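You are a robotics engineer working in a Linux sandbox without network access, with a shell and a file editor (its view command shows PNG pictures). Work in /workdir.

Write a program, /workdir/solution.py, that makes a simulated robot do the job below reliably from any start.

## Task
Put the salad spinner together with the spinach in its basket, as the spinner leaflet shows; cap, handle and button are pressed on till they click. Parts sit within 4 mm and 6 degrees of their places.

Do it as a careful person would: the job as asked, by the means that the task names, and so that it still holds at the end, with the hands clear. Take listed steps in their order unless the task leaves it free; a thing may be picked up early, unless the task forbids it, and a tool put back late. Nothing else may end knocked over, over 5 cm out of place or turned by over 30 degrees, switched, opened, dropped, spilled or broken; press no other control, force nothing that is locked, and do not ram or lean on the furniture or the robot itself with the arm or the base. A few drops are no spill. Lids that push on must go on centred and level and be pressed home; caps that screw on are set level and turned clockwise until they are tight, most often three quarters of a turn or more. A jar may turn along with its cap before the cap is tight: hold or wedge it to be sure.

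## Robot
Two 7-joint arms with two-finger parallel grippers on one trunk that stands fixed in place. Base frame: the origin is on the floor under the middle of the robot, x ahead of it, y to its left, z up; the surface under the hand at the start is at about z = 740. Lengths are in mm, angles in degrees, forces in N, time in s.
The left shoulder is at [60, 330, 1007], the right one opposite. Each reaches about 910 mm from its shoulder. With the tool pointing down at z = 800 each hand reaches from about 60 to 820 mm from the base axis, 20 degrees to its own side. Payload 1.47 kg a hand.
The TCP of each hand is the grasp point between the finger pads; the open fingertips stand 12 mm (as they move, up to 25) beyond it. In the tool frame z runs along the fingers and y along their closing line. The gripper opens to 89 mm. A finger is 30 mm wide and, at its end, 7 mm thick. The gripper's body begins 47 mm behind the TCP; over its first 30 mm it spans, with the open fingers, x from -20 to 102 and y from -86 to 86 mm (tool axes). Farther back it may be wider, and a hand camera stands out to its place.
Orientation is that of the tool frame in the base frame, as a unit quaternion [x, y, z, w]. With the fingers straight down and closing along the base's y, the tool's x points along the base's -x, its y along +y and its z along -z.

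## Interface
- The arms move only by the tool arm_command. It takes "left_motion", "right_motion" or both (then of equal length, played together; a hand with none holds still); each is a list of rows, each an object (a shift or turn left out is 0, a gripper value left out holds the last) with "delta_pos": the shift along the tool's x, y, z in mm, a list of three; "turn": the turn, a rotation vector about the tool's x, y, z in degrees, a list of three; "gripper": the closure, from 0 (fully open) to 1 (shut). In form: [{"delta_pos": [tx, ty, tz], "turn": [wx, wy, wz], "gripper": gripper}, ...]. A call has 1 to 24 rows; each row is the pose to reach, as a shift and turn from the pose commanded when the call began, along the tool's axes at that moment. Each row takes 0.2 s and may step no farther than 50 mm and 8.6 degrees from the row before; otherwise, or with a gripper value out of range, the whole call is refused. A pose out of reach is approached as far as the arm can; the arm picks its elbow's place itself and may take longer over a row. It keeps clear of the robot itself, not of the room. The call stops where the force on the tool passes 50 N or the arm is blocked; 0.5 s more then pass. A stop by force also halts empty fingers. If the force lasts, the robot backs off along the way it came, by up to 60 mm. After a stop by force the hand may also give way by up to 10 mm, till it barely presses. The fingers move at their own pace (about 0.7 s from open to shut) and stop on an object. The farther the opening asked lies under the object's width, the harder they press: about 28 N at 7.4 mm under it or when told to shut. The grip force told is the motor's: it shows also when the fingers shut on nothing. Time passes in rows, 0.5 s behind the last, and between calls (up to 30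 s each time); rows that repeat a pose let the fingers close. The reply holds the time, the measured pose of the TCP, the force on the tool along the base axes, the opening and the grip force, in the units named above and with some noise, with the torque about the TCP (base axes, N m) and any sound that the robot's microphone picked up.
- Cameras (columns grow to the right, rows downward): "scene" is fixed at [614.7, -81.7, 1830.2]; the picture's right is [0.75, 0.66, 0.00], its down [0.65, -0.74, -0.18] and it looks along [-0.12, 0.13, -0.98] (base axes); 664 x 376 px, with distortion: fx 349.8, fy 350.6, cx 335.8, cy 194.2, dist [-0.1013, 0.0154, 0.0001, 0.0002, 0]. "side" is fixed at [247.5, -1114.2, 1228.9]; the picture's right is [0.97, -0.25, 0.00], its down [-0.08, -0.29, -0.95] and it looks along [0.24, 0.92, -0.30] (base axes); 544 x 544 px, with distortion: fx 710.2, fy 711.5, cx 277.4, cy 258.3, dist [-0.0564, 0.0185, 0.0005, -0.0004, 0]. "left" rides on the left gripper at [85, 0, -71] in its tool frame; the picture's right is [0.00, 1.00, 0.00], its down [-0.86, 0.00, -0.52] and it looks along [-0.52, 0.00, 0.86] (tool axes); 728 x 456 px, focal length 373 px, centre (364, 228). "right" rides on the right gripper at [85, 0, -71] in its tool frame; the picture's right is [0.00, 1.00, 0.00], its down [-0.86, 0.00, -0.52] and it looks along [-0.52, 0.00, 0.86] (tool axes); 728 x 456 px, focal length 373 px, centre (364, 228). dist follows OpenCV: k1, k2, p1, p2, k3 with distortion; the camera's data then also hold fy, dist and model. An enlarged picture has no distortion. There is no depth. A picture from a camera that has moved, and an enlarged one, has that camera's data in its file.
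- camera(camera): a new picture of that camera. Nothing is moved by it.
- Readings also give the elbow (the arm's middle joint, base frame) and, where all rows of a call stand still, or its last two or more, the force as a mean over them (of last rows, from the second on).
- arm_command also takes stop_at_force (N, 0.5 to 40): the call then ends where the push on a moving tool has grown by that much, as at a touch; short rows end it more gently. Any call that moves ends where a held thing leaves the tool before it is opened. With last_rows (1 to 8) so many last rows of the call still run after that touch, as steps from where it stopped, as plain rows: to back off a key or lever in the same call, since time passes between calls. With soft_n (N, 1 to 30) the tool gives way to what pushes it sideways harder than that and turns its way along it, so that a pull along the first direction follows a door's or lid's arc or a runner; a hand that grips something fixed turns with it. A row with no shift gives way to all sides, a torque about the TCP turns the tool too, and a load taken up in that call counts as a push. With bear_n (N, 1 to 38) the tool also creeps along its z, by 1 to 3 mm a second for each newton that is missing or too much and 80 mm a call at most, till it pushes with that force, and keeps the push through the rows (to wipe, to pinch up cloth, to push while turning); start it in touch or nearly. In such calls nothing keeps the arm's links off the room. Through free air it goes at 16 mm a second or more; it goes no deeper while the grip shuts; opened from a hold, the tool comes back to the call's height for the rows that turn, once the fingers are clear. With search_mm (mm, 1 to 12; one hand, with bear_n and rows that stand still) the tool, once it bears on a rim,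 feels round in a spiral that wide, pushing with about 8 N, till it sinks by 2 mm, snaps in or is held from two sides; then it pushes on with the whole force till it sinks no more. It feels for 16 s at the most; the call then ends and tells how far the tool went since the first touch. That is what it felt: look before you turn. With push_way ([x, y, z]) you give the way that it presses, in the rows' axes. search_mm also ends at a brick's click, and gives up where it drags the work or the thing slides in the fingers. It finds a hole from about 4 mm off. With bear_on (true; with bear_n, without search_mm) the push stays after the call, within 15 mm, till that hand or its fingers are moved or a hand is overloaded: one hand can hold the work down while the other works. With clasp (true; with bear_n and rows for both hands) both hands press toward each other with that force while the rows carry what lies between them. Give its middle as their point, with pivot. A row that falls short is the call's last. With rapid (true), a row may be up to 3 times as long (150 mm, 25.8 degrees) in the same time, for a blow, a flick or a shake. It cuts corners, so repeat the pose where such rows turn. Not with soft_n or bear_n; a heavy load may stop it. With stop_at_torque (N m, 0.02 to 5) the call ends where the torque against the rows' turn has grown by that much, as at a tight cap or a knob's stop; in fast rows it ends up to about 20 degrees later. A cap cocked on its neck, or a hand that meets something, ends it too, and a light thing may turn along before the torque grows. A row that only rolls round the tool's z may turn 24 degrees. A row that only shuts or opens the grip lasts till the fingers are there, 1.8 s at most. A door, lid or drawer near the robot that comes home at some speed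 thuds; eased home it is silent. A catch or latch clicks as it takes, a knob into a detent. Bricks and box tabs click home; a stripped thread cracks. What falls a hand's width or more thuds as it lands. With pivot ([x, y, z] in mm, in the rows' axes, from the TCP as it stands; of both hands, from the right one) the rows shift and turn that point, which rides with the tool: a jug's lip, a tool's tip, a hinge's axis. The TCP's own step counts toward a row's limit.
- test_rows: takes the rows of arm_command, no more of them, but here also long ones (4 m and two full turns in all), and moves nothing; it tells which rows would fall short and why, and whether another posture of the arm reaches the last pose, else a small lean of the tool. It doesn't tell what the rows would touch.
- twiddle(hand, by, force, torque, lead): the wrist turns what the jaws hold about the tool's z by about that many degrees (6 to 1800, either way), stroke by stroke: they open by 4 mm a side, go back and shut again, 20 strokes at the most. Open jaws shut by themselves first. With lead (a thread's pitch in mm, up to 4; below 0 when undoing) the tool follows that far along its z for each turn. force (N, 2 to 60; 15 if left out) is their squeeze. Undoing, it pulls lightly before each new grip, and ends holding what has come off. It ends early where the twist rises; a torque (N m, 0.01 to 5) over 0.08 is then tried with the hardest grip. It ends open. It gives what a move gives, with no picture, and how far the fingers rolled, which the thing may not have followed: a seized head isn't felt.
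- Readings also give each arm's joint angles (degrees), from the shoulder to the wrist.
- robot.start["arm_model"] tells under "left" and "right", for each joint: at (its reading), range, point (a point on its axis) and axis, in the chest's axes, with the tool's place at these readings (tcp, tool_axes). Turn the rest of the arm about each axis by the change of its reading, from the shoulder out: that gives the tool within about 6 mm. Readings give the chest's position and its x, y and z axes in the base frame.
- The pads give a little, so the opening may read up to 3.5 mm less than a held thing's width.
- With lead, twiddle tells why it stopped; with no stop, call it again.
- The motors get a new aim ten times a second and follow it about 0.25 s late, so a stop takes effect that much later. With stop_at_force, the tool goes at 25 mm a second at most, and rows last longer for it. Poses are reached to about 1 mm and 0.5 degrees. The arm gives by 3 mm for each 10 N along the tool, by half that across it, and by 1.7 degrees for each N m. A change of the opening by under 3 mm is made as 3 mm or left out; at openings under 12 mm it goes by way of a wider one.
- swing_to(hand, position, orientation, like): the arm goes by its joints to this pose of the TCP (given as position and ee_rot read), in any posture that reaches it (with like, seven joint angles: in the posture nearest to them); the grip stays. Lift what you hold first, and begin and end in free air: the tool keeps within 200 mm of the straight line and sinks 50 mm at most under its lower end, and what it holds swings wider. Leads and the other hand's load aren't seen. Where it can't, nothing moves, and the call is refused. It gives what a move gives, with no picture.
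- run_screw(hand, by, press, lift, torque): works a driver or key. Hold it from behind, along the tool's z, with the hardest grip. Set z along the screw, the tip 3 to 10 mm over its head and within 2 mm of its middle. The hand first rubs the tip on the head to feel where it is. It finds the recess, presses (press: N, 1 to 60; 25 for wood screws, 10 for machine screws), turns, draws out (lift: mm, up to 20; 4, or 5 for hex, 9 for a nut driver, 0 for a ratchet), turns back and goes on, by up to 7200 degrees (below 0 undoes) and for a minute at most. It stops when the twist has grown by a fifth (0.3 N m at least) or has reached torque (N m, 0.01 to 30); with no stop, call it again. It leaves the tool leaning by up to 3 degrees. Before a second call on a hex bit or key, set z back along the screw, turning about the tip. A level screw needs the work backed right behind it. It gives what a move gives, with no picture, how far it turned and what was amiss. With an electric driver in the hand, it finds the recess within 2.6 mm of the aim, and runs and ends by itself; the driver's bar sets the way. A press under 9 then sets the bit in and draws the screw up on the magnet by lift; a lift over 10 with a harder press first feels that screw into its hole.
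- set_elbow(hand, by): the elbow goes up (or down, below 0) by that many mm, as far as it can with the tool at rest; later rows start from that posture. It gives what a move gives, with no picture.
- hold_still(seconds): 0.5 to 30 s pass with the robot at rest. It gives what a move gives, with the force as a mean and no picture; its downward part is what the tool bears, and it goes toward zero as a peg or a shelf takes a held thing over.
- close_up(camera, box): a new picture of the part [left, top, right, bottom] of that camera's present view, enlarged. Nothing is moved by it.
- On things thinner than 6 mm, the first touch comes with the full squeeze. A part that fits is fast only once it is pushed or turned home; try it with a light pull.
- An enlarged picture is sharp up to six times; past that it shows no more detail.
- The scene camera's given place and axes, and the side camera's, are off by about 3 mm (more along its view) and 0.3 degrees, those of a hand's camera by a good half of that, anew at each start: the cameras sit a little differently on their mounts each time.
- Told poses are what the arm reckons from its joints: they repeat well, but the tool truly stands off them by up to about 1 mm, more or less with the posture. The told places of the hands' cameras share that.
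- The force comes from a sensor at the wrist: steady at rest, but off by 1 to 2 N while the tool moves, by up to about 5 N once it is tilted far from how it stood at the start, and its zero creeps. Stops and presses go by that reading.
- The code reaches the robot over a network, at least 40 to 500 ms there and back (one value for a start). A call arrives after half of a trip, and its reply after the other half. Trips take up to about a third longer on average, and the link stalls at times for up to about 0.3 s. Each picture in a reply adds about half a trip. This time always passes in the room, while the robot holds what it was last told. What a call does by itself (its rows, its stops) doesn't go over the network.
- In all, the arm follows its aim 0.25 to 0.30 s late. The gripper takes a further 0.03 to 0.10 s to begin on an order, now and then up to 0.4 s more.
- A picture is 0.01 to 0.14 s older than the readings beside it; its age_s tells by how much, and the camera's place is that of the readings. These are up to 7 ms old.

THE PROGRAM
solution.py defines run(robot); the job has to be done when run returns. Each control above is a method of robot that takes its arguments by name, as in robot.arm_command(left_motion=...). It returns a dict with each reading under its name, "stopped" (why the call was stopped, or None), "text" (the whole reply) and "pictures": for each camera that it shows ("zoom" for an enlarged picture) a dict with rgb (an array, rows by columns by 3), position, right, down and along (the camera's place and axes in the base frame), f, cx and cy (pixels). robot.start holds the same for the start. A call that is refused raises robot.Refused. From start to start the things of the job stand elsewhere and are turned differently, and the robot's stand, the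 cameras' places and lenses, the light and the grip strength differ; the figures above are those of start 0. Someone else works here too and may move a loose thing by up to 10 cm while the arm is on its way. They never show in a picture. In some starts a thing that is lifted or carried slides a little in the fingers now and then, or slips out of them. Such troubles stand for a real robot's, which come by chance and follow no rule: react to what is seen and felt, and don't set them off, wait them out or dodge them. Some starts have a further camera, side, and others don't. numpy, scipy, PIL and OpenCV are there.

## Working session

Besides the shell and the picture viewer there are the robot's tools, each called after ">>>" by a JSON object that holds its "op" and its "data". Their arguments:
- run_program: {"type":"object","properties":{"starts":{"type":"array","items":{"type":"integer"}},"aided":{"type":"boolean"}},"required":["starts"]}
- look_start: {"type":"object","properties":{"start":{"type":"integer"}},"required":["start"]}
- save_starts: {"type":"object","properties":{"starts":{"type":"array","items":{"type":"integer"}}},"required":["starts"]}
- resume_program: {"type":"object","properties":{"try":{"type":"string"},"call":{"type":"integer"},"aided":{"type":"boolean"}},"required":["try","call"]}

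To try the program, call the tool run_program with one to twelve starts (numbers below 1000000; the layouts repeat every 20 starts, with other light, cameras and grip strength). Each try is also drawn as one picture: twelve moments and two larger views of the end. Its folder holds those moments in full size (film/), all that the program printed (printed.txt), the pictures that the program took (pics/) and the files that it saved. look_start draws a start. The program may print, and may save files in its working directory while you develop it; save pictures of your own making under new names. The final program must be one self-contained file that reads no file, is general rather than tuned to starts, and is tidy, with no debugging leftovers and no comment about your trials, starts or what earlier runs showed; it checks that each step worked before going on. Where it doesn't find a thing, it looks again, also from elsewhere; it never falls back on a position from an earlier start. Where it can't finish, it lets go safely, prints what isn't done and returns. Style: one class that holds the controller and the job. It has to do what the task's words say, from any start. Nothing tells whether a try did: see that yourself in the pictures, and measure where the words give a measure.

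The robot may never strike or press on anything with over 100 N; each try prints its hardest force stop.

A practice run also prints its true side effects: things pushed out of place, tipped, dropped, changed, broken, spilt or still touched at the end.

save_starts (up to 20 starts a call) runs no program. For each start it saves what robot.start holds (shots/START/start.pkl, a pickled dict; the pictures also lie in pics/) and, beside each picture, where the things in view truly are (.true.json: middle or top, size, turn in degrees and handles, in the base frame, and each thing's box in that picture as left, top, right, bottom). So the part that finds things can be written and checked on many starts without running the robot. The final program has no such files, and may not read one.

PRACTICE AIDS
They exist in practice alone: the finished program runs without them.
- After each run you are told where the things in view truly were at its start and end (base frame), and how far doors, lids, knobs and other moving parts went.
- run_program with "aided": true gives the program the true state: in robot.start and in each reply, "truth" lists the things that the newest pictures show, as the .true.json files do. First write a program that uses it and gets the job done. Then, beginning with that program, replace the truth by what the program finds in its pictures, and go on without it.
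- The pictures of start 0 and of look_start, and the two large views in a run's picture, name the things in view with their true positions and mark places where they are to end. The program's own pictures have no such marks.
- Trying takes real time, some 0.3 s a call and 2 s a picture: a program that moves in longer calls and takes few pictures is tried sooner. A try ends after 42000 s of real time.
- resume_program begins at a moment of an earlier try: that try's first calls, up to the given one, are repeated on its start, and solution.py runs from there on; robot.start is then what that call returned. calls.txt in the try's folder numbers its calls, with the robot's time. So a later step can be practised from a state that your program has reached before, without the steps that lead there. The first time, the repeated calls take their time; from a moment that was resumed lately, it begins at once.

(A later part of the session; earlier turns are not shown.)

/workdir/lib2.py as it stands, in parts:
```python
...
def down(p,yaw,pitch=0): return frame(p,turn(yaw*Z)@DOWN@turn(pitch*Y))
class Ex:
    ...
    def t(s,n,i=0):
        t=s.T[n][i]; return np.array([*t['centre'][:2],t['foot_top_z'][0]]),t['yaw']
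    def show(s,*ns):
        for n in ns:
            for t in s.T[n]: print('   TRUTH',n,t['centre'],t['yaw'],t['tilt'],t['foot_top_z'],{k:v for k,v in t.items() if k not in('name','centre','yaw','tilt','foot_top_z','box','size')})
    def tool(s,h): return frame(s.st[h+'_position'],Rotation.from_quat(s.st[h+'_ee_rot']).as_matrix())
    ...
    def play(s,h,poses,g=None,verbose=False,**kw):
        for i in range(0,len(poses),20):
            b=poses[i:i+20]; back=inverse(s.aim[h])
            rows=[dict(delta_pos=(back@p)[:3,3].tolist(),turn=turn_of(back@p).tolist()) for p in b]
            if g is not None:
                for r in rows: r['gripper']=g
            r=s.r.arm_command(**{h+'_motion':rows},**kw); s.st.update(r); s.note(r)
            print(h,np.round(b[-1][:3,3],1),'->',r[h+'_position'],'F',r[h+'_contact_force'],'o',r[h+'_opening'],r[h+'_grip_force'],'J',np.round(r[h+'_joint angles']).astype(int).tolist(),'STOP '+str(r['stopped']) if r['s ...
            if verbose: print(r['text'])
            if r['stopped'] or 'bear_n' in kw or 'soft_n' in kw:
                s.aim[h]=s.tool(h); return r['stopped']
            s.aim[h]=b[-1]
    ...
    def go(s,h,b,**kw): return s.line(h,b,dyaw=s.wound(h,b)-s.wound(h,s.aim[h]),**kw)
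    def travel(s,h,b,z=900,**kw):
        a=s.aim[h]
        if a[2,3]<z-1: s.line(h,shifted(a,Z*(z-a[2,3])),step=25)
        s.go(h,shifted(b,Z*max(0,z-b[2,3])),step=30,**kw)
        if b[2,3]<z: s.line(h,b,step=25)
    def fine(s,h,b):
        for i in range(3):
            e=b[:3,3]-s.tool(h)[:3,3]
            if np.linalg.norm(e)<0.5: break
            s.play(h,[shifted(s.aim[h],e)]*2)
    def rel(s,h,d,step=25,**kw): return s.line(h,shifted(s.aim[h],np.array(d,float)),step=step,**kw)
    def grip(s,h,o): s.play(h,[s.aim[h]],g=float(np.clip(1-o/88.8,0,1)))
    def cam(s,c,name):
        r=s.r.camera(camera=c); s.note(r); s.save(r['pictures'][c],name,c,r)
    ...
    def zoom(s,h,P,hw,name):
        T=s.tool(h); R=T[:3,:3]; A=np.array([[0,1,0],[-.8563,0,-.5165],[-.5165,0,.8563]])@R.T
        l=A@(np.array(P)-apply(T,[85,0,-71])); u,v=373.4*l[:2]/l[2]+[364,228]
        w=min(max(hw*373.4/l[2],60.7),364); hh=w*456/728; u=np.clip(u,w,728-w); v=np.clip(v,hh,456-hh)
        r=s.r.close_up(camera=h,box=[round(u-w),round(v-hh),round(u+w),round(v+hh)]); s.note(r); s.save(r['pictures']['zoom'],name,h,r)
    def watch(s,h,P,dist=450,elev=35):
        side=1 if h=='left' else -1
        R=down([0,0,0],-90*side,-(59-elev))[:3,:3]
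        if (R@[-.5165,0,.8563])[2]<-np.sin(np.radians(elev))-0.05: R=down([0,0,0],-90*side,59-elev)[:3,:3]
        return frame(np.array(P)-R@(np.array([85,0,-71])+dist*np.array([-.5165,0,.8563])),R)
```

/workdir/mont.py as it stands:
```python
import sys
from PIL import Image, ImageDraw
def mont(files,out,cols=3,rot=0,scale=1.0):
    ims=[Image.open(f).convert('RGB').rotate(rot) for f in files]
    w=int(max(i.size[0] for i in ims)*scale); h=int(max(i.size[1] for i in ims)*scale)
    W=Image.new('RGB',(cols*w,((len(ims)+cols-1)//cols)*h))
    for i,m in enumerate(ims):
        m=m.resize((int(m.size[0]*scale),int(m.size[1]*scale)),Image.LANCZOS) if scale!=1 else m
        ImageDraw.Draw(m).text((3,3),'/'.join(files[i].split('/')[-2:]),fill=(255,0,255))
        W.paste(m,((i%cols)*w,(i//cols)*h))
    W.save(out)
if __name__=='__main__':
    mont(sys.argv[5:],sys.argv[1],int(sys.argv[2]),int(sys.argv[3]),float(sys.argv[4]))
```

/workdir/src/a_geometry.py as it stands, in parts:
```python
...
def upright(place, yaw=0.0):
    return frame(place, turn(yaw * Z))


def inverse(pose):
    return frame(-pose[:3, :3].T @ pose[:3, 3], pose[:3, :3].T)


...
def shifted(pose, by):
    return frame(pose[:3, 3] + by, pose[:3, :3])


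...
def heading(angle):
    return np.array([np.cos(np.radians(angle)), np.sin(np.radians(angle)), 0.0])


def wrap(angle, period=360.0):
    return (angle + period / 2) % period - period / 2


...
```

>>> {"op": "run_program", "data": {"starts": [2], "aided": true}}

```text
start 2: the program ran to its end; ended at 191 s after 118 calls; force stops 0; side effects: none; picture: runs/010_start2/film.png
truly, at the start (base frame, mm): spinner bowl middle [498.0, 76.0, 788.0], turned 101.0 degrees; spinner basket middle [564.0, 298.0, 780.0], turned -90.0 degrees; bunch of fresh spinach middle [680.0, 473.0, 760.0], turned -104.0 degrees; bunch of fresh spinach middle [547.0, 424.0, 764.0], turned 104.0 degrees; bunch of fresh spinach middle [442.0, 260.0, 764.0], turned 158.0 degrees; drive disc middle [430.0, 402.0, 765.0], turned -90.0 degrees; spinner lid middle [551.0, -148.0, 760.0], turned -90.0 degrees; small gear middle [494.0, -296.0, 752.0], turned -99.0 degrees; crank wheel middle [381.0, -141.0, 757.0], turned 79.0 degrees; axle cap middle [542.0, -271.0, 751.0], turned -23.0 degrees; crank handle middle [359.0, -228.0, 755.0], turned 93.0 degrees; brake button middle [417.0, -257.0, 759.0], turned -34.0 degrees; grey tray middle [498.0, -190.0, 745.0], turned -90.0 degrees; grey tray middle [498.0, 350.0, 745.0], turned -90.0 degrees
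truly, at the end (base frame, mm): spinner bowl middle [498.0, 76.0, 788.0], turned 101.0 degrees; spinner basket middle [498.0, 76.0, 784.0], turned -120.0 degrees; bunch of fresh spinach middle [524.0, 91.0, 771.0], turned -143.0 degrees; bunch of fresh spinach middle [466.0, 94.0, 771.0], turned -177.0 degrees; bunch of fresh spinach middle [497.0, 38.0, 771.0], turned -4.0 degrees; drive disc middle [498.0, 76.0, 835.0], turned -92.0 degrees; spinner lid middle [551.0, -148.0, 760.0], turned -90.0 degrees; small gear middle [494.0, -296.0, 752.0], turned -99.0 degrees; crank wheel middle [381.0, -141.0, 757.0], turned 79.0 degrees; axle cap middle [542.0, -271.0, 751.0], turned -23.0 degrees; crank handle middle [359.0, -228.0, 755.0], turned 93.0 degrees; brake button middle [417.0, -257.0, 759.0], turned -34.0 degrees; grey tray middle [498.0, -190.0, 745.0], turned -90.0 degrees; grey tray middle [504.0, 354.0, 745.0], turned -92.0 degrees; spinner leaflet middle [782.0, 34.0, 873.0], turned -92.0 degrees
, 76.0, 788.0] 101.0 0 [740.0, 835.0] {}
right [ 498.  -199.4  910.6] -> [498.0, -199.2, 911.5] F [1.1, 0.4, -0.3] o 88.9 0.2 J [51, 21, -64, 127, 74, 88, 39]  {"right joints allow a turn about the tool's z of": [130.0, -210.0]}
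right [ 498.  -186.5 1062.2] -> [498.6, -186.3, 1062.6] F [0.6, -0.1, 0.0] o 88.9 0.1 J [63, -13, -51, 114, 14, 70, 98]  {"right joints allow a turn about the tool's z of": [80.0, -330.0]}
d [ 0. -1.  0.]
left [498.6  75.1 879.6] -> [498.2, 75.7, 879.7] F [-0.6, -0.1, -0.8] o 8.0 27.9 J [52, 14, -23, 116, 7, 51, -67]  {"left joints allow a turn about the tool's z of": [110.0, -270.0]}
left [498.6  75.1 854.6] -> [499.0, 75.3, 863.3] F [-0.5, 0.1, 0.5] o 8.0 28.2 J [52, 15, -22, 117, 8, 49, -68] STOP stopped in row 11 (left hand): the force on the tool changed by as much as was asked; the commanded pose now lies on the row's line, as far along as the tool got {"left joints allow a turn about the tool's z of": [110.0, -270.0], 'stopped in row 11 (left hand)': "the force on the tool changed by as much as was asked; the commanded pose now lies on the row's line, as far along as the tool got"}
   TRUTH disc [499.0, 76.0, 835.0] -92.0 0 [814.0, 857.0] {}
   TRUTH basket [498.0, 76.0, 784.0] -120.0 0 [748.0, 820.0] {}
   TRUTH bowl [498.0, 76.0, 788.0] 101.0 0 [740.0, 835.0] {}
left [499.   75.3 863.3] -> [498.9, 75.4, 863.3] F [-0.5, -0.2, 0.2] o 20.1 0.1 J [52, 15, -22, 117, 8, 49, -68]  {'left_mean force': [-0.48, -0.04, 0.36], 'right_mean force': [0.55, 0.11, 0.32], "left joints allow a turn about the tool's z of": [110.0, -270.0]}
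left [499.   75.3 943.3] -> [499.1, 75.2, 943.6] F [-0.2, -0.2, 0.1] o 20.1 0.1 J [51, 9, -22, 111, 4, 61, -65]  {"left joints allow a turn about the tool's z of": [110.0, -240.0]}
   TRUTH disc [498.0, 76.0, 835.0] -92.0 0 [814.0, 857.0] {}
   TRUTH basket [498.0, 76.0, 784.0] -120.0 0 [748.0, 820.0] {}
   TRUTH bowl [498.0, 76.0, 788.0] 101.0 0 [740.0, 835.0] {}
left [499.   75.3 960. ] -> [498.3, 75.5, 960.0] F [-0.3, -0.1, 0.0] o 20.1 0.0 J [51, 8, -22, 109, 4, 64, -64]  {"left joints allow a turn about the tool's z of": [110.0, -240.0]}
left [ 498.2  277.8 1044.8] -> [498.9, 277.4, 1045.7] F [-0.3, -0.2, 0.3] o 20.1 0.1 J [36, 4, -38, 100, 15, 91, 44]  {"left joints allow a turn about the tool's z of": [220.0, -130.0]}
left [ 498.   338.5 1070.2] -> [498.4, 337.9, 1070.8] F [-0.1, 0.0, 0.3] o 20.1 0.1 J [37, -8, -46, 108, 18, 82, 77]  {"left joints allow a turn about the tool's z of": [320.0, -100.0]}
```

```bash
cd /workdir && cut -c1-200 runs/010_start2/printed.txt | sed 's/{"left joints.*//; s/{"right joints.*//; s/{.left_mean.*//' | head -130; ls runs/010_start2/*.png
```

```text
right [ 469.1 -174.3 1054.8] -> [468.6, -174.7, 1055.2] F [0.0, -0.1, -0.2] o 88.9 0.1 J [60, 4, -40, 98, -1, 92, -14]  
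right [ 498.  -186.5 1062.2] -> [497.9, -186.2, 1062.7] F [0.0, -0.1, 0.6] o 88.9 0.1 J [62, -12, -50, 113, 15, 70, 97]  
left [564. 298. 900.] -> [563.7, 297.9, 900.0] F [-0.3, -0.3, 0.3] o 32.7 0.1 J [25, 12, -23, 115, 5, 55, -110]  
left [564. 298. 894.] -> [563.8, 297.8, 894.4] F [-0.3, -0.3, 0.3] o 32.7 0.1 J [25, 12, -23, 115, 6, 54, -110]  
left [564. 298. 794.] -> [563.7, 297.7, 794.4] F [-0.3, -0.4, 0.4] o 32.7 0.1 J [22, 22, -19, 120, 12, 39, -114]  
left [564.3 298.3 793.6] -> [564.6, 298.2, 793.4] F [-0.2, -0.1, 0.3] o 32.7 0.1 J [22, 23, -19, 120, 12, 39, -115]  
left [563.7 298.1 794.2] -> [563.4, 298.0, 794.2] F [0.0, -0.2, 0.4] o 32.7 0.1 J [24, 23, -21, 120, 13, 39, -116]  
left [564.3 298.1 794. ] -> [563.4, 298.0, 794.2] F [0.0, -0.1, 0.4] o 32.7 0.1 J [24, 23, -21, 120, 13, 39, -116]  
left [564.  298.  773.5] -> [563.9, 298.1, 772.7] F [-0.1, 0.0, 0.1] o 32.7 0.1 J [23, 26, -20, 120, 14, 36, -116]  
left [564.  298.  773.5] -> [564.2, 298.0, 773.1] F [-0.1, 0.1, 0.5] o 20.9 27.7 J [23, 25, -20, 120, 14, 36, -116]  
left [564.  298.  793.5] -> [564.0, 298.1, 793.2] F [-0.1, -0.2, 0.1] o 20.9 28.1 J [24, 23, -21, 120, 13, 39, -115]  
left [564. 298. 900.] -> [563.8, 298.1, 900.0] F [-0.5, -0.2, -0.5] o 20.5 27.6 J [25, 12, -22, 115, 6, 54, -110]  
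left [498.2  76.  904.1] -> [497.8, 75.6, 904.1] F [-0.2, 0.0, -0.4] o 20.5 27.7 J [37, 11, -7, 114, 2, 55, -111]  
   TRUTH basket [498.0, 76.0, 911.0] -120.0 0 [874.0, 947.0] {}
   TRUTH bowl [498.0, 76.0, 788.0] 101.0 0 [740.0, 835.0] {}
d [0. 0. 0.]
left [498.2  76.  804.1] -> [497.6, 76.3, 803.5] F [-0.1, 0.0, -0.3] o 20.5 28.5 J [40, 21, -10, 120, 5, 40, -113]  
left [498.2  76.  769.1] -> [498.1, 75.8, 777.2] F [-0.1, -0.1, 0.3] o 20.5 28.0 J [39, 24, -9, 120, 6, 37, -114] STOP stopped in row 17 (left hand): the force on the tool changed by as much as was as
time: 35.8
left_position: [498.1, 75.8, 777.2]
left_ee_rot: [-0.342, 0.94, 0.001, 0.001]
left_contact_force: [-0.1, -0.1, 0.3]
left_ft_torque: [-0.02, -0.05, -0.01]
left_opening: 20.5
left_grip_force: 28.0
left_joint angles: [38.7, 24.0, -8.7, 119.9, 5.7, 36.6, -113.8]
left_elbow: [195.1, 232.0, 1254.0]
right_position: [498.0, -186.4, 1062.6]
right_ee_rot: [0.692, -0.691, -0.149, -0.147]
right_contact_force: [0.5, 0.1, -0.1]
right_ft_torque: [-0.01, 0.06, 0.03]
right_opening: 88.9
right_grip_force: 0.1
right_joint angles: [61.4, -12.2, -49.6, 113.4, 15.3, 70.2, 97.2]
right_elbow: [80.9, -374.0, 1300.9]
left joints allow a turn about the tool's z of: [100.0, -320.0]
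chest position: [-0.0, -0.0, 1006.9]
chest axes: [[1.0, 0.0, 0.0], [0.0, 1.0, 0.0], [0.0, 0.0, 1.0]]
stopped in row 17 (left hand): the force on the tool changed by as much as was asked; the commanded pose now lies on the row's line, as far along as the tool got
   TRUTH basket [499.0, 76.0, 784.0] -120.0 0 [748.0, 820.0] {}
   TRUTH bowl [498.0, 76.0, 788.0] 101.0 0 [740.0, 835.0] {}
left [498.1  75.8 777.2] -> [498.1, 75.8, 777.2] F [-0.3, -0.3, 0.4] o 32.7 0.1 J [39, 24, -9, 120, 6, 37, -114]  
left [498.1  75.8 897.2] -> [497.6, 76.2, 897.2] F [-0.3, 0.2, 0.2] o 32.7 0.0 J [38, 11, -9, 115, 2, 54, -111]  
   TRUTH basket [499.0, 76.0, 784.0] -120.0 0 [748.0, 820.0] {}
   TRUTH bowl [498.0, 76.0, 788.0] 101.0 0 [740.0, 835.0] {}
left [498.1  75.8 900. ] -> [498.5, 76.2, 900.2] F [-0.2, -0.2, 0.3] o 32.7 0.0 J [38, 11, -9, 115, 2, 54, -111]  
left [680. 473. 900.] -> [680.8, 472.8, 899.4] F [-0.2, -0.2, 0.6] o 59.7 0.1 J [2, 38, -22, 77, 15, 68, -131]  
left [680. 473. 850.] -> [680.3, 472.8, 849.0] F [-0.2, -0.2, 0.6] o 59.7 0.0 J [4, 42, -23, 80, 17, 62, -133]  
left [680. 473. 770.] -> [680.4, 472.3, 771.8] F [-1.6, -0.6, 4.9] o 60.4 2.1 J [2, 48, -20, 83, 19, 53, -134]  
left [680. 473. 770.] -> [681.5, 474.4, 773.9] F [-1.7, 0.6, 7.9] o 46.7 1.8 J [2, 48, -20, 82, 18, 53, -133]  
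left [680. 473. 770.] -> [680.6, 474.8, 774.5] F [-2.4, 0.8, 8.6] o 42.9 1.3 J [2, 48, -20, 83, 19, 53, -134]  
left [680. 473. 770.] -> [681.3, 474.5, 775.0] F [-2.7, 0.5, 9.2] o 39.5 2.3 J [2, 48, -21, 83, 18, 53, -133]  
left [680. 473. 770.] -> [680.5, 474.8, 775.1] F [-2.8, 0.7, 9.5] o 38.4 6.3 J [2, 48, -20, 83, 18, 53, -133]  
left [680. 473. 770.] -> [681.0, 474.9, 775.2] F [-4.1, 0.7, 9.7] o 37.6 13.1 J [2, 48, -20, 82, 18, 54, -134]  
left [680. 473. 800.] -> [679.6, 472.8, 798.8] F [-0.3, 0.0, 0.0] o 37.6 12.6 J [3, 46, -22, 82, 19, 56, -134]  
left [680. 473. 900.] -> [680.6, 473.0, 898.3] F [-0.4, -0.4, -0.1] o 37.6 12.6 J [3, 39, -23, 76, 16, 68, -132]  
left [524.8  91.5 900. ] -> [525.3, 91.9, 900.3] F [-0.3, 0.0, 0.1] o 37.6 12.2 J [33, 14, -7, 111, 2, 55, -124]  
left [524.8  91.5 895.6] -> [525.0, 91.9, 895.5] F [-0.1, -0.2, 0.1] o 37.6 12.3 J [36, 14, -10, 111, 3, 55, -125]  
left [524.8  91.5 815.6] -> [524.5, 91.5, 815.4] F [-0.4, -0.2, 0.2] o 37.6 12.0 J [35, 22, -8, 116, 5, 43, -126]  
left [524.8  91.5 789.6] -> [525.2, 90.9, 789.4] F [-0.5, 0.0, 0.4] o 37.6 11.9 J [34, 25, -7, 116, 5, 40, -126]  
left [524.8  91.5 789.6] -> [525.0, 90.9, 789.4] F [-0.5, -0.1, 0.4] o 46.4 0.1 J [34, 25, -7, 116, 5, 40, -126]  
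left [524.8  91.5 909.6] -> [524.9, 91.9, 909.2] F [-0.3, -0.2, -0.2] o 46.4 0.0 J [34, 13, -7, 110, 2, 57, -124]  
   TRUTH spinach [524.0, 91.0, 771.0] -143.0 0 [751.0, 791.0] {}
   TRUTH spinach [555.0, 426.0, 764.0] 102.0 0 [744.0, 784.0] {}
   TRUTH spinach [445.0, 266.0, 764.0] 156.0 0 [744.0, 784.0] {}
   TRUTH basket [498.0, 76.0, 784.0] -120.0 0 [748.0, 820.0] {}
   TRUTH bowl [498.0, 76.0, 788.0] 101.0 0 [740.0, 835.0] {}
left [547. 424. 900.] -> [547.4, 424.4, 899.4] F [-0.3, -0.1, 0.0] o 60.4 0.0 J [16, 11, -29, 117, 7, 54, -126]  
left [547. 424. 854.] -> [547.1, 424.3, 852.9] F [-0.4, -0.1, 0.4] o 60.4 0.0 J [15, 15, -27, 120, 10, 47, -128]  
left [547. 424. 774.] -> [547.5, 424.1, 773.6] F [-0.2, -0.4, 1.4] o 60.4 0.4 J [11, 25, -23, 122, 16, 37, -133]  
left [547. 424. 774.] -> [546.9, 424.5, 774.3] F [-0.4, 0.2, 4.0] o 46.7 0.7 J [11, 25, -23, 122, 16, 37, -132]  
left [547. 424. 774.] -> [547.1, 424.0, 774.6] F [-0.7, 0.3, 3.5] o 42.2 0.8 J [12, 24, -23, 122, 16, 36, -132]  
left [547. 424. 774.] -> [547.0, 424.2, 774.2] F [-1.0, 0.0, 2.9] o 39.5 1.4 J [12, 24, -23, 122, 16, 36, -132]  
left [547. 424. 774.] -> [546.7, 424.5, 774.4] F [-1.0, -0.2, 3.2] o 38.4 5.7 J [12, 24, -23, 122, 16, 37, -132]  
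left [547. 424. 804.] -> [546.8, 423.7, 802.9] F [0.1, -0.4, -0.1] o 38.4 5.3 J [12, 21, -24, 122, 13, 40, -130]  
left [547. 424. 900.] -> [547.0, 423.9, 899.1] F [0.0, -0.3, 0.0] o 38.4 6.0 J [14, 10, -26, 117, 6, 54, -125]  
left [471.2  91.5 900. ] -> [471.1, 91.5, 900.0] F [0.0, -0.1, 0.3] o 38.4 5.6 J [38, 6, -8, 122, 1, 52, -1]  
left [471.2  91.5 890.8] -> [471.2, 91.8, 890.5] F [-0.3, -0.4, 0.4] o 38.4 5.9 J [37, 6, -8, 123, 1, 51, -1]  
left [471.2  91.5 810.8] -> [471.2, 91.6, 810.4] F [0.0, -0.3, 0.2] o 38.4 5.6 J [42, 15, -12, 127, 5, 39, -4]  
left [471.2  91.5 784.8] -> [470.8, 91.6, 784.3] F [-0.3, -0.2, 0.4] o 38.4 5.7 J [42, 18, -12, 127, 6, 35, -5]  
left [471.2  91.5 784.8] -> [470.9, 91.6, 784.5] F [-0.4, 0.1, 0.3] o 46.4 0.0 J [42, 18, -12, 127, 6, 35, -5]  
left [471.2  91.5 904.8] -> [470.8, 91.7, 905.6] F [-0.4, -0.2, 0.5] o 46.4 0.0 J [42, 5, -12, 122, 1, 53, -1]  
   TRUTH spinach [524.0, 91.0, 771.0] -143.0 0 [751.0, 791.0] {}
   TRUTH spinach [466.0, 94.0, 771.0] -177.0 0 [751.0, 791.0] {}
   TRUTH spinach [445.0, 266.0, 764.0] 156.0 0 [744.0, 784.0] {}
   TRUTH basket [498.0, 76.0, 784.0] -120.0 0 [748.0, 820.0] {}
   TRUTH bowl [498.0, 76.0, 788.0] 101.0 0 [740.0, 835.0] {}
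left [442. 260. 900.] -> [441.9, 260.4, 899.3] F [-0.1, -0.3, 0.5] o 60.4 0.1 J [33, -11, -23, 140, -6, 51, -95]  
left [442. 260. 854.] -> [442.0, 260.1, 853.3] F [-0.3, 0.2, 0.1] o 60.4 0.0 J [34, -6, -23, 143, -3, 42, -97]  
left [442. 260. 774.] -> [441.6, 260.2, 773.7] F [-0.5, -0.3, 0.4] o 60.4 0.0 J [33, 8, -22, 146, 6, 27, -104]  
left [442. 260. 774.] -> [441.5, 260.2, 773.7] F [-0.4, 0.0, 0.3] o 46.4 0.0 J [33, 8, -22, 146, 6, 27, -104]  
left [442. 260. 774.] -> [441.6, 260.2, 773.7] F [-0.5, 0.2, 0.4] o 42.6 0.0 J [33, 8, -22, 146, 6, 27, -104]  
left [442. 260. 774.] -> [441.6, 260.2, 773.7] F [-0.6, 0.0, 0.5] o 39.5 0.6 J [33, 8, -22, 146, 6, 27, -104]  
left [442. 260. 774.] -> [441.6, 260.2, 773.9] F [-0.7, 0.1, 1.2] o 38.4 5.0 J [33, 8, -22, 146, 6, 27, -104]  
left [442. 260. 804.] -> [442.6, 260.2, 803.4] F [-0.2, -0.2, 0.0] o 38.4 5.0 J [33, 2, -22, 145, 2, 32, -101]  
left [442. 260. 900.] -> [441.9, 260.5, 899.9] F [-0.5, -0.1, 0.5] o 38.4 5.3 J [38, -12, -27, 140, -7, 51, -94]  
left [486.8  88.  900. ] -> [487.1, 88.6, 899.8] F [-0.3, 0.0, 0.2] o 38.4 4.9 J [41, 8, -12, 118, 2, 53, 78]  
left [498.  45. 900.] -> [498.5, 45.2, 899.9] F [-0.2, -0.2, 0.3] o 38.4 5.4 J [45, 14, -13, 111, 4, 55, 120]  
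left [498.   45.  890.3] -> [497.8, 45.1, 890.2] F [-0.2, 0.1, 0.0] o 38.4 5.7 J [48, 15, -16, 112, 5, 54, 119]  
left [498.   45.  810.3] -> [497.6, 45.3, 809.9] F [-0.6, -0.3, 0.2] o 38.4 4.8 J [47, 23, -15, 116, 8, 42, 117]  
left [498.   45.  784.3] -> [497.9, 45.2, 784.4] F [-0.3, -0.4, 0.0] o 38.4 5.4 J [46, 26, -14, 116, 10, 39, 116]  
left [498.   45.  784.3] -> [497.8, 45.2, 784.4] F [-0.1, -0.2, 0.2] o 46.4 0.0 J [46, 26, -14, 116, 10, 39, 116]  
left [498.   45.  904.3] -> [497.9, 45.1, 905.2] F [-0.1, 0.0, 0.0] o 46.4 0.1 J [48, 14, -16, 111, 5, 56, 120]  
   TRUTH spinach [524.0, 91.0, 771.0] -143.0 0 [751.0, 791.0] {}
   TRUTH spinach [466.0, 94.0, 771.0] -177.0 0 [751.0, 791.0] {}
   TRUTH spinach [497.0, 38.0, 771.0] -4.0 0 [751.0, 791.0] {}
   TRUTH basket [498.0, 76.0, 784.0] -120.0 0 [748.0, 820.0] {}
   TRUTH bowl [498.0, 76.0, 788.0] 101.0 0 [740.0, 835.0] {}
left [453.7 357.2 900.6] -> [453.9, 357.4, 900.0] F [-0.3, -0.1, 0.0] o 19.8 0.1 J [32, -11, -36, 139, -8, 51, -66]  
left [447. 404. 900.] -> [447.1, 404.6, 899.5] F [-0.3, -0.2, -0.1] o 19.8 0.1 J [32, -12, -42, 139, -10, 51, -95]  
left [447. 404. 864.] -> [447.0, 404.3, 863.0] F [-0.2, -0.1, 0.4] o 19.8 0.2 J [32, -7, -43, 141, -7, 44, -98]  
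left [447. 404. 819.] -> [447.0, 403.9, 818.5] F [-0.1, -0.1, 0.2] o 19.8 0.1 J [33, 1, -44, 144, 2, 36, -104]  
left [447.  404.1 819.5] -> [446.9, 403.8, 818.3] F [-0.1, -0.1, 0.1] o 19.8 0.2 J [33, 1, -44, 144, 2, 36, -104]  
left [447.1 404.3 820.2] -> [446.9, 404.0, 819.5] F [-0.4, 0.0, 0.3] o 19.8 0.0 J [33, 1, -44, 144, 1, 36, -104]  
left [447.2 404.3 819.7] -> [446.8, 404.1, 819.5] F [-0.4, -0.1, 0.2] o 19.8 0.0 J [33, 1, -44, 144, 1, 36, -104]  
left [447. 404. 793.] -> [447.0, 404.0, 792.3] F [-0.2, -0.2, 0.0] o 19.8 0.1 J [32, 7, -42, 144, 9, 31, -110]  
left [447. 404. 793.] -> [447.6, 404.1, 793.6] F [-1.0, 0.1, 4.1] o 8.0 28.2 J [32, 6, -42, 144, 9, 31, -110]  
left [447. 404. 813.] -> [447.0, 403.7, 812.3] F [-0.1, 0.0, -0.4] o 8.0 27.6 J [33, 2, -43, 144, 3, 34, -105]  
left [447. 404. 900.] -> [446.5, 404.7, 899.4] F [-0.1, -0.2, -0.5] o 8.0 27.0 J [34, -13, -44, 139, -11, 51, -94]  
left [498.6  76.1 924.6] -> [498.5, 75.9, 924.3] F [0.1, 0.1, -0.3] o 8.0 27.6 J [49, 10, -20, 113, 4, 58, -65]  
   TRUTH disc [498.0, 77.0, 896.0] -92.0 0 [875.0, 918.0] {}
   TRUTH basket [498.0, 76.0, 784.0] -120.0 0 [748.0, 820.0] {}
   TRUTH bowl [498.0, 76.0, 788.0] 101.0 0 [740.0, 835.0] {}
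right [ 498.  -199.4  910.6] -> [498.0, -199.2, 911.5] F [1.1, 0.4, -0.3] o 88.9 0.2 J [51, 21, -64, 127, 74, 88, 39]  
right [ 498.  -186.5 1062.2] -> [498.6, -186.3, 1062.6] F [0.6, -0.1, 0.0] o 88.9 0.1 J [63, -13, -51, 114, 14, 70, 98]  
d [ 0. -1.  0.]
left [498.6  75.1 879.6] -> [498.2, 75.7, 879.7] F [-0.6, -0.1, -0.8] o 8.0 27.9 J [52, 14, -23, 116, 7, 51, -67]  
left [498.6  75.1 854.6] -> [499.0, 75.3, 863.3] F [-0.5, 0.1, 0.5] o 8.0 28.2 J [52, 15, -22, 117, 8, 49, -68] STOP stopped in row 11 (left hand): the force on the tool changed by as much as was aske
   TRUTH disc [499.0, 76.0, 835.0] -92.0 0 [814.0, 857.0] {}
   TRUTH basket [498.0, 76.0, 784.0] -120.0 0 [748.0, 820.0] {}
runs/010_start2/01_basket.png
runs/010_start2/02_basket_held.png
runs/010_start2/03_basket_hover.png
runs/010_start2/04_basket_hover_z.png
runs/010_start2/05_basket_in.png
runs/010_start2/06_basket_done.png
runs/010_start2/07_scene.png
runs/010_start2/08_sp.png
runs/010_start2/09_sp_o46.png
runs/010_start2/10_sp_o42.png
runs/010_start2/11_sp_o39.png
runs/010_start2/12_sp_o36.png
runs/010_start2/13_sp_o33.png
runs/010_start2/14_sp_held.png
runs/010_start2/15_sp_hover.png
runs/010_start2/16_sp_done.png
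runs/010_start2/17_sp.png
runs/010_start2/18_sp_held.png
runs/010_start2/19_sp_hover.png
runs/010_start2/20_sp_done.png
runs/010_start2/21_sp.png
runs/010_start2/22_sp_held.png
runs/010_start2/23_sp_hover.png
runs/010_start2/24_sp_done.png
runs/010_start2/25_scene.png
runs/010_start2/26_disc.png
runs/010_start2/27_disc_held.png
runs/010_start2/28_disc_hover.png
runs/010_start2/29_disc_side.png
runs/010_start2/30_disc_side_z.png
runs/010_start2/31_disc_in.png
runs/010_start2/32_disc_done.png
runs/010_start2/film.png
```

View /workdir/runs/010_start2/film.png

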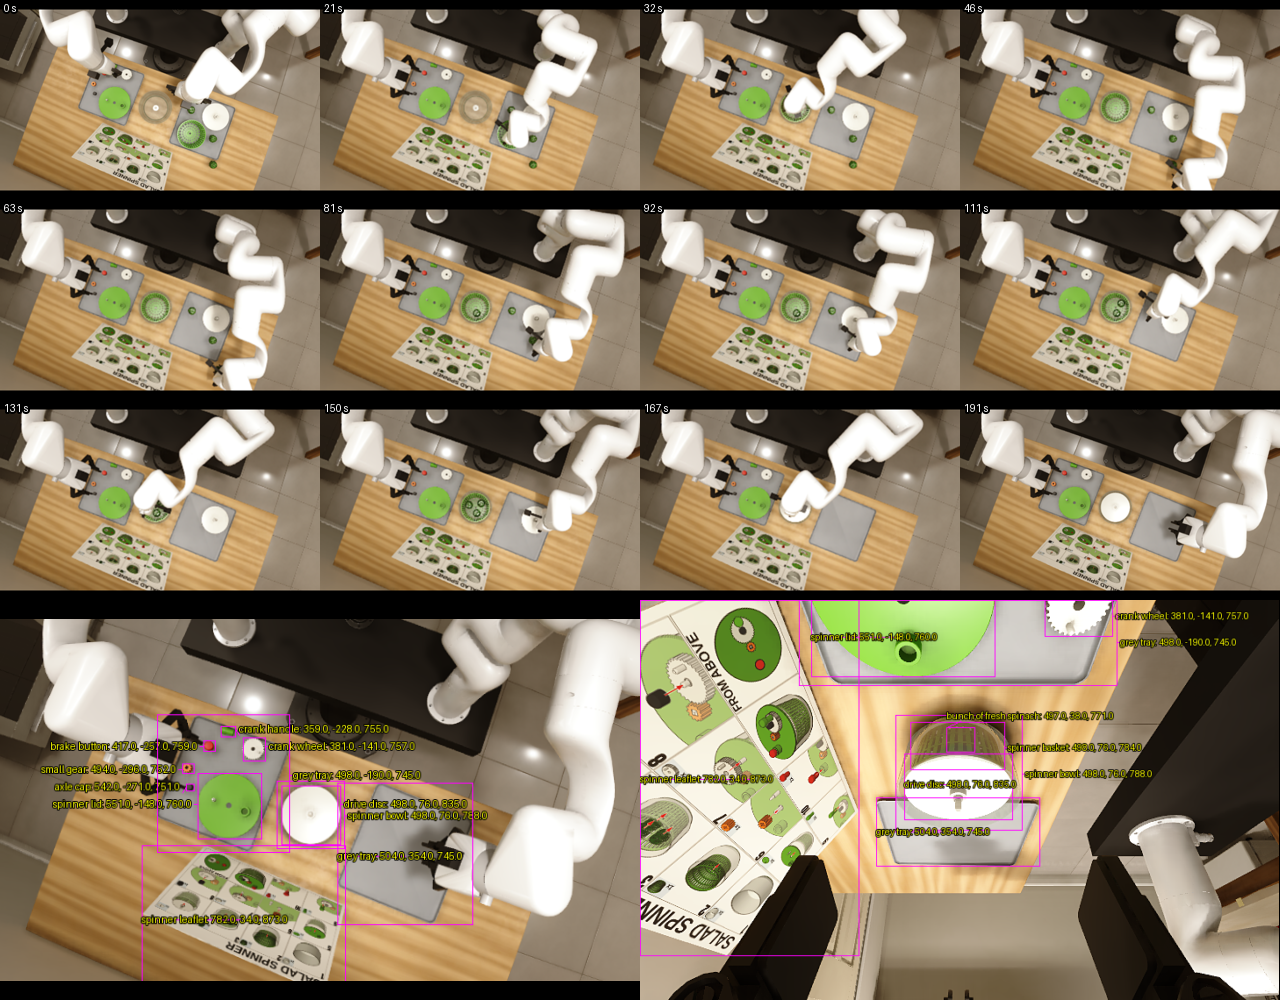

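```bash
cd /workdir && R=runs/010_start2; python3 mont.py v.png 4 0 0.66 $R/{01,02,03,04,05,06,08,11,13,14,15,16,20,24,26,27}_*.png; python3 mont.py v2.png 2 0 1 $R/{28,29,30,31,32}_*.png
```

```text
(no output)
```

View /workdir/v.png

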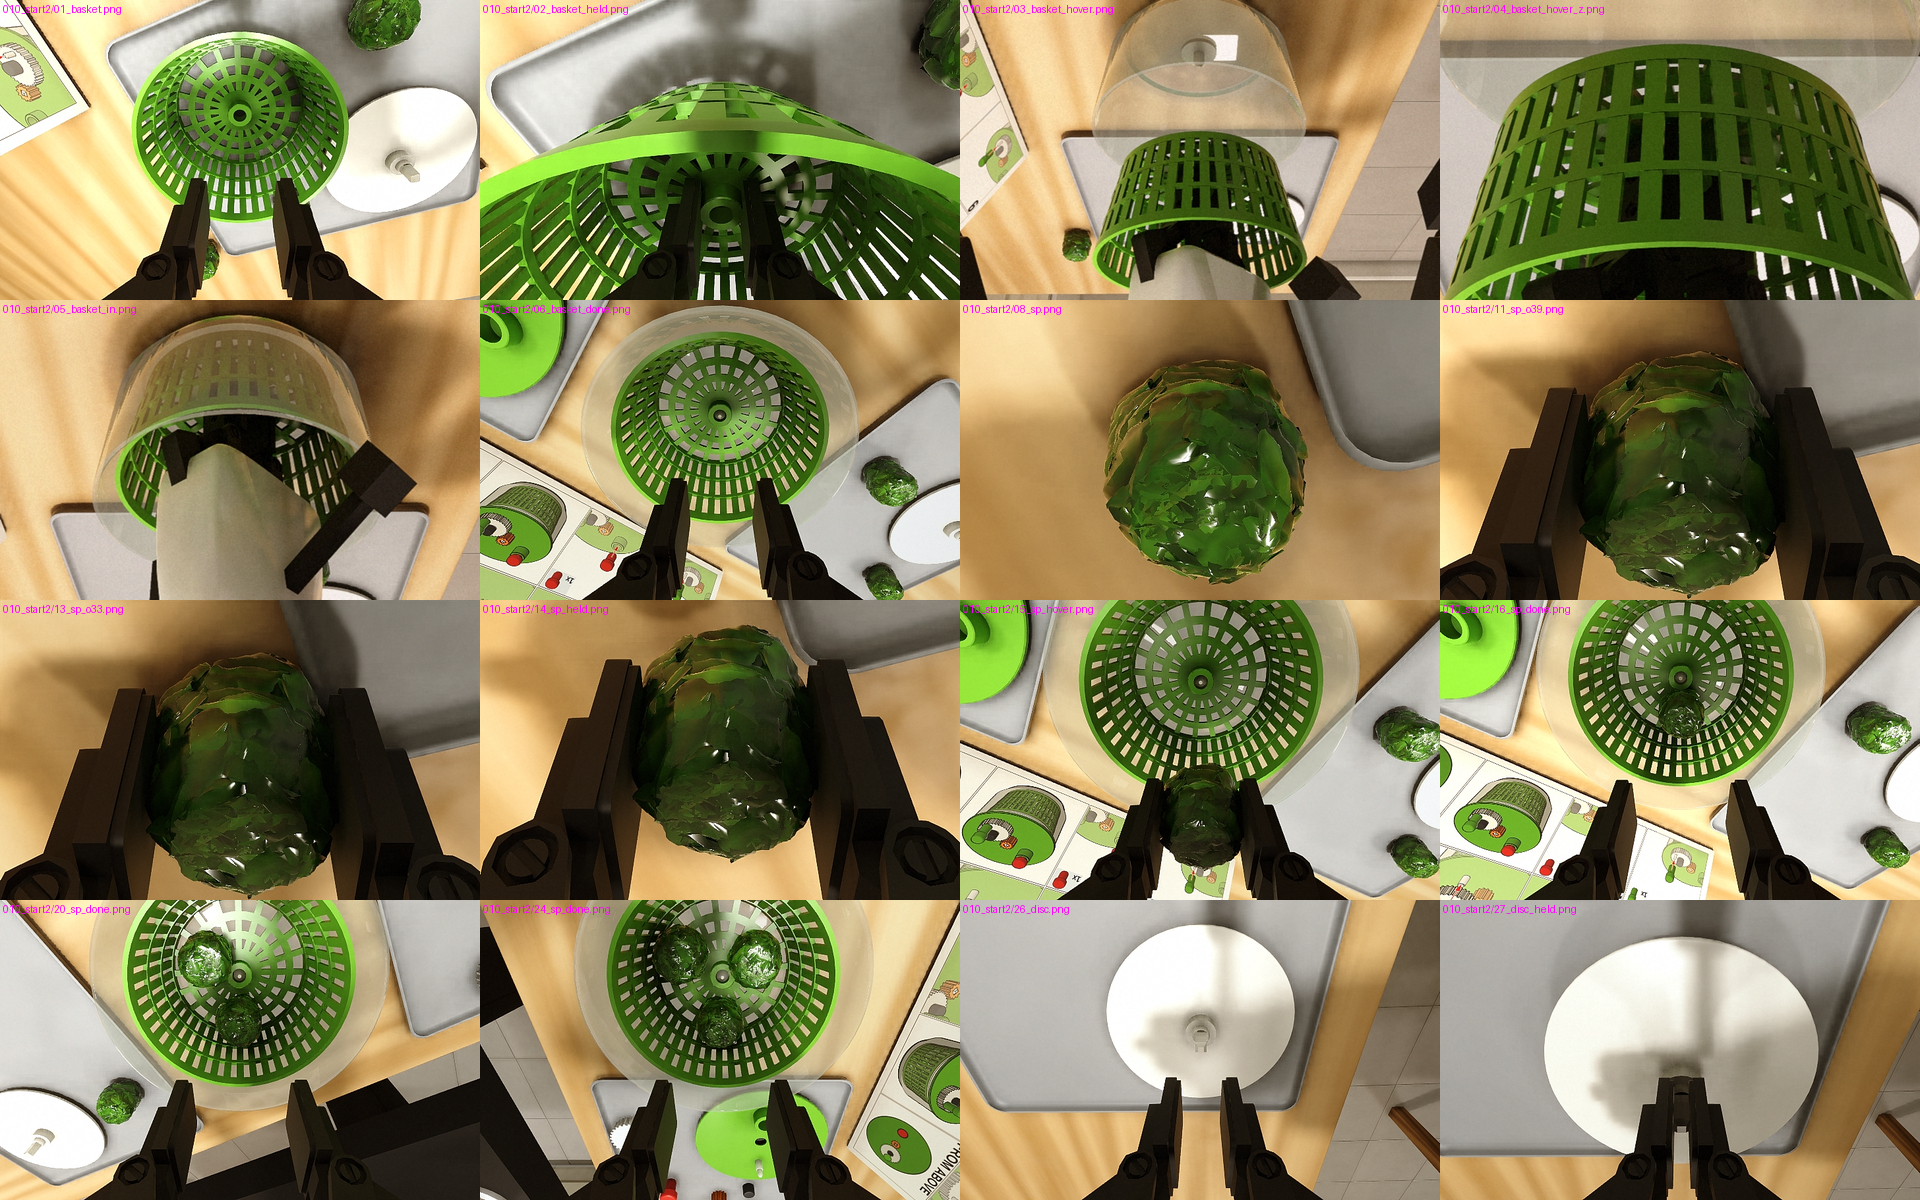

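View /workdir/v2.png

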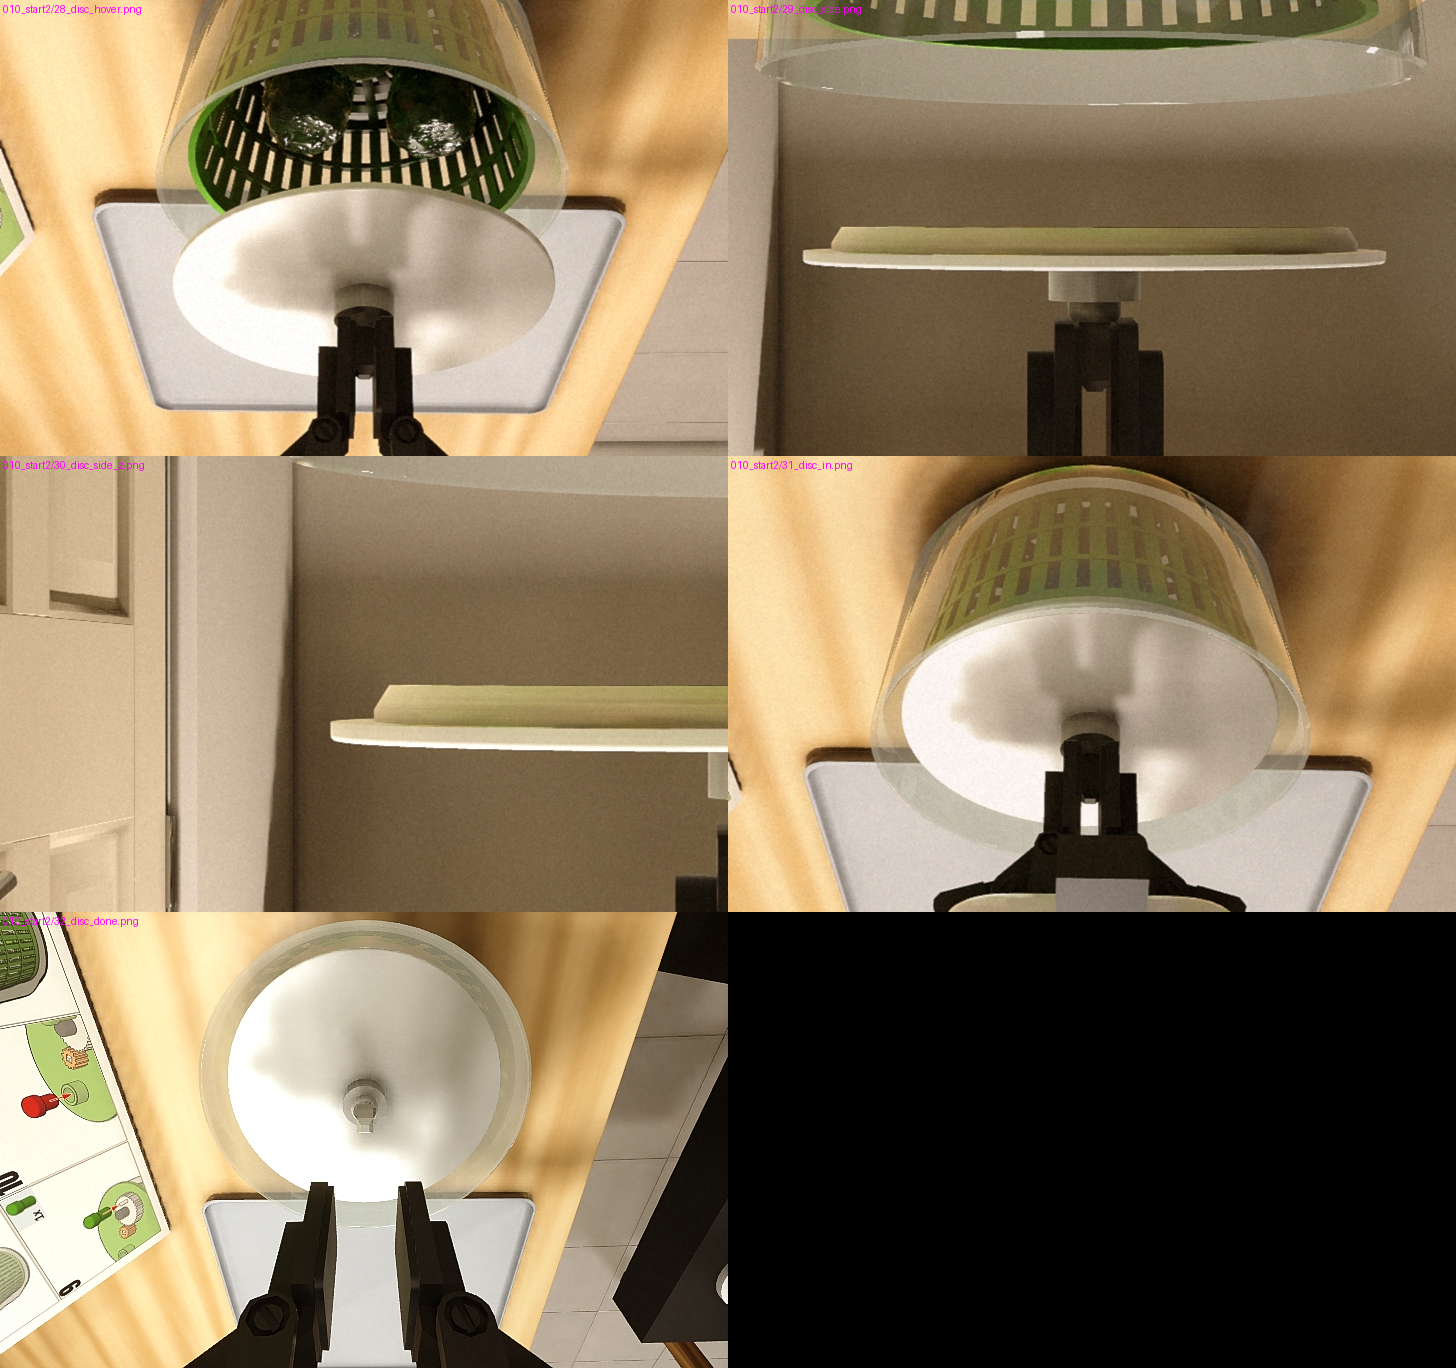

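```bash
cd /workdir && tail -3 runs/010_start2/calls.txt; python3 - <<'E'
import re
s=open('lib2.py').read()
a=s.index("            print(h,np.round"); b=s.index("            if verbose")
s=s[:a]+"""            extra=[l for l in r['text'].split('\\n') if not l.startswith(('left_','right_','time','chest','left joints','right joints'))]
            print(h[0],np.round(b[-1][:3,3],1),'->',r[h+'_position'],'F',r[h+'_contact_force'],'o',r[h+'_opening'],r[h+'_grip_force'],'J',*np.round(r[h+'_joint angles']).astype(int).tolist(),[e[:150] for e in extra] or '')
"""+s[b:]
open('lib2.py','w').write(s)
E
cat > mk.sh <<'E'
#!/bin/bash
cat src/a_geometry.py src/b_shapes.py lib2.py - > solution.py
E
chmod +x mk.sh; ./mk.sh <<'E'
def pick(x,h,P,yaw,tipz,w,name,tip=25):
    x.travel(h,down(P+[0,0,tipz+tip+45],yaw),g=1-(w+9)/88.8); x.fine(h,down(P+[0,0,tipz+tip+45],yaw))
    x.rel(h,[0,0,-25]); x.rel(h,[0,0,-20],step=3,stop_at_force=3)
    x.grip(h,0); hold=inverse(x.tool(h))@upright(P)
    x.rel(h,[0,0,25],step=10); x.zoom(h,P+[0,0,35],60,name+'_held'); return hold
def centre(x,h,name,Q,off=np.zeros(3)):
    P,_=x.t(name); d=np.array([*(Q-P-off)[:2],0]); print('d',d); x.fine(h,shifted(x.tool(h),d))
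def run(robot):
    x=Ex(robot); L,R='left','right'
    x.cam('scene','scene'); x.cam(R,'r')
    B,_=x.t('bowl'); P,ly=x.t('lid'); u=heading(ly)
    pick(x,R,P-50*u,-180,11.5,29,'lid'); x.show('lid')
    x.travel(R,down(B-50*u+[0,0,135+36.5],-180)); x.zoom(L,B+[0,0,110],150,'lid_hover'); x.show('lid','disc')
    x.go(L,x.watch(L,B+[0,0,135],380,0)); x.zoom(L,B+[0,0,135],105,'lid_side');  x.zoom(L,B+[80,0,135],20,'lid_side_z')
    x.go(L,x.watch(L,B+[0,0,95]))
    centre(x,R,'lid',B)
    x.rel(R,[0,0,-20]); x.rel(R,[0,0,-35],step=2,stop_at_force=3)
    x.zoom(L,B+[0,0,70],150,'lid_in'); x.show('lid','disc','basket','bowl')
    x.grip(R,38); x.rel(R,[0,0,70]); x.cam(R,'lid_done'); x.show('lid','disc','basket','bowl')
    C,ly=x.t('lid'); u=heading(ly); D,dy=x.t('disc')
    # gear
    x.cam('scene','scene')
    P,py=x.t('gear'); yaw=-90+wrap(py,90)
    pick(x,R,P,yaw,6,24,'gear'); x.show('gear')
    x.travel(R,down(D+[0,0,43+15+31],-90+wrap(dy,90))); x.zoom(R,D+[0,0,50],60,'gear_hover'); x.show('gear','disc')
    centre(x,R,'gear',D)
    x.rel(R,[0,0,-10]); x.rel(R,[0,0,-30],step=2,stop_at_force=3); x.zoom(R,D+[0,0,30],60,'gear_in'); x.show('gear','disc')
    x.grip(R,33); x.rel(R,[0,0,50]); x.zoom(R,D+[0,0,30],60,'gear_done'); x.show('gear','disc','lid')
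    # wheel
    x.cam('scene','scene')
    P,py=x.t('wheel'); yaw=-90-(-py)%180
    yaw=py-270
    pick(x,R,P+20.65*heading(py),yaw,15,7,'wheel'); x.show('wheel')
    A=C+42.5*u
    x.travel(R,down(A+20.65*u+[0,0,33.4+15+40],ly-270+180*0)); x.zoom(R,A+[0,0,40],70,'wheel_hover'); x.show('wheel','lid')
E
echo
```

```text
116 181.8 s arm_command
117 187.5 s arm_command
118 190.4 s arm_command
```

```bash
cd /workdir && python3 - <<'E'
s=open('solution.py').read()
a=s.index("    P,py=x.t('wheel'); yaw=-90")
s=s[:a]+"""    P,py=x.t('wheel'); yaw=py
    pick(x,R,P+20.65*heading(py),yaw,15,7,'wheel'); x.show('wheel')
    A=C+42.5*u
    x.travel(R,down(A+20.65*u+[0,0,33.4+15+40],ly)); x.zoom(R,A+[0,0,40],70,'wheel_hover'); x.show('wheel','lid')
    centre(x,R,'wheel',A)
    x.rel(R,[0,0,-10]); x.rel(R,[0,0,-32],step=2,stop_at_force=3); x.zoom(R,A+[0,0,20],70,'wheel_in'); x.show('wheel','gear')
    x.grip(R,18); x.rel(R,[0,0,50]); x.zoom(R,A+[0,0,20],70,'wheel_done'); x.show('wheel','gear','disc','lid')
    # cap
    x.cam('scene','scene')
    P,py=x.t('cap')
    pick(x,R,P,-90,3,19,'cap'); x.show('cap')
    x.travel(R,down(A+[0,0,33.4+15+28],ly)); x.zoom(R,A+[0,0,40],50,'cap_hover'); x.show('cap','lid')
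    centre(x,R,'cap',A)
    x.rel(R,[0,0,-10]); x.rel(R,[0,0,-20],step=2,stop_at_force=3); x.zoom(R,A+[0,0,30],40,'cap_in'); x.show('cap')
    for f in (6,10,15,20):
        x.rel(R,[0,0,-12],step=1,stop_at_force=f); x.zoom(R,A+[0,0,30],40,'cap_in'); x.show('cap','lid')
    x.grip(R,28); x.rel(R,[0,0,40]); x.zoom(R,A+[0,0,30],60,'cap_done'); x.show('cap','wheel','gear','disc','lid')
"""
open('solution.py','w').write(s)
E
```

```text
(no output)
```

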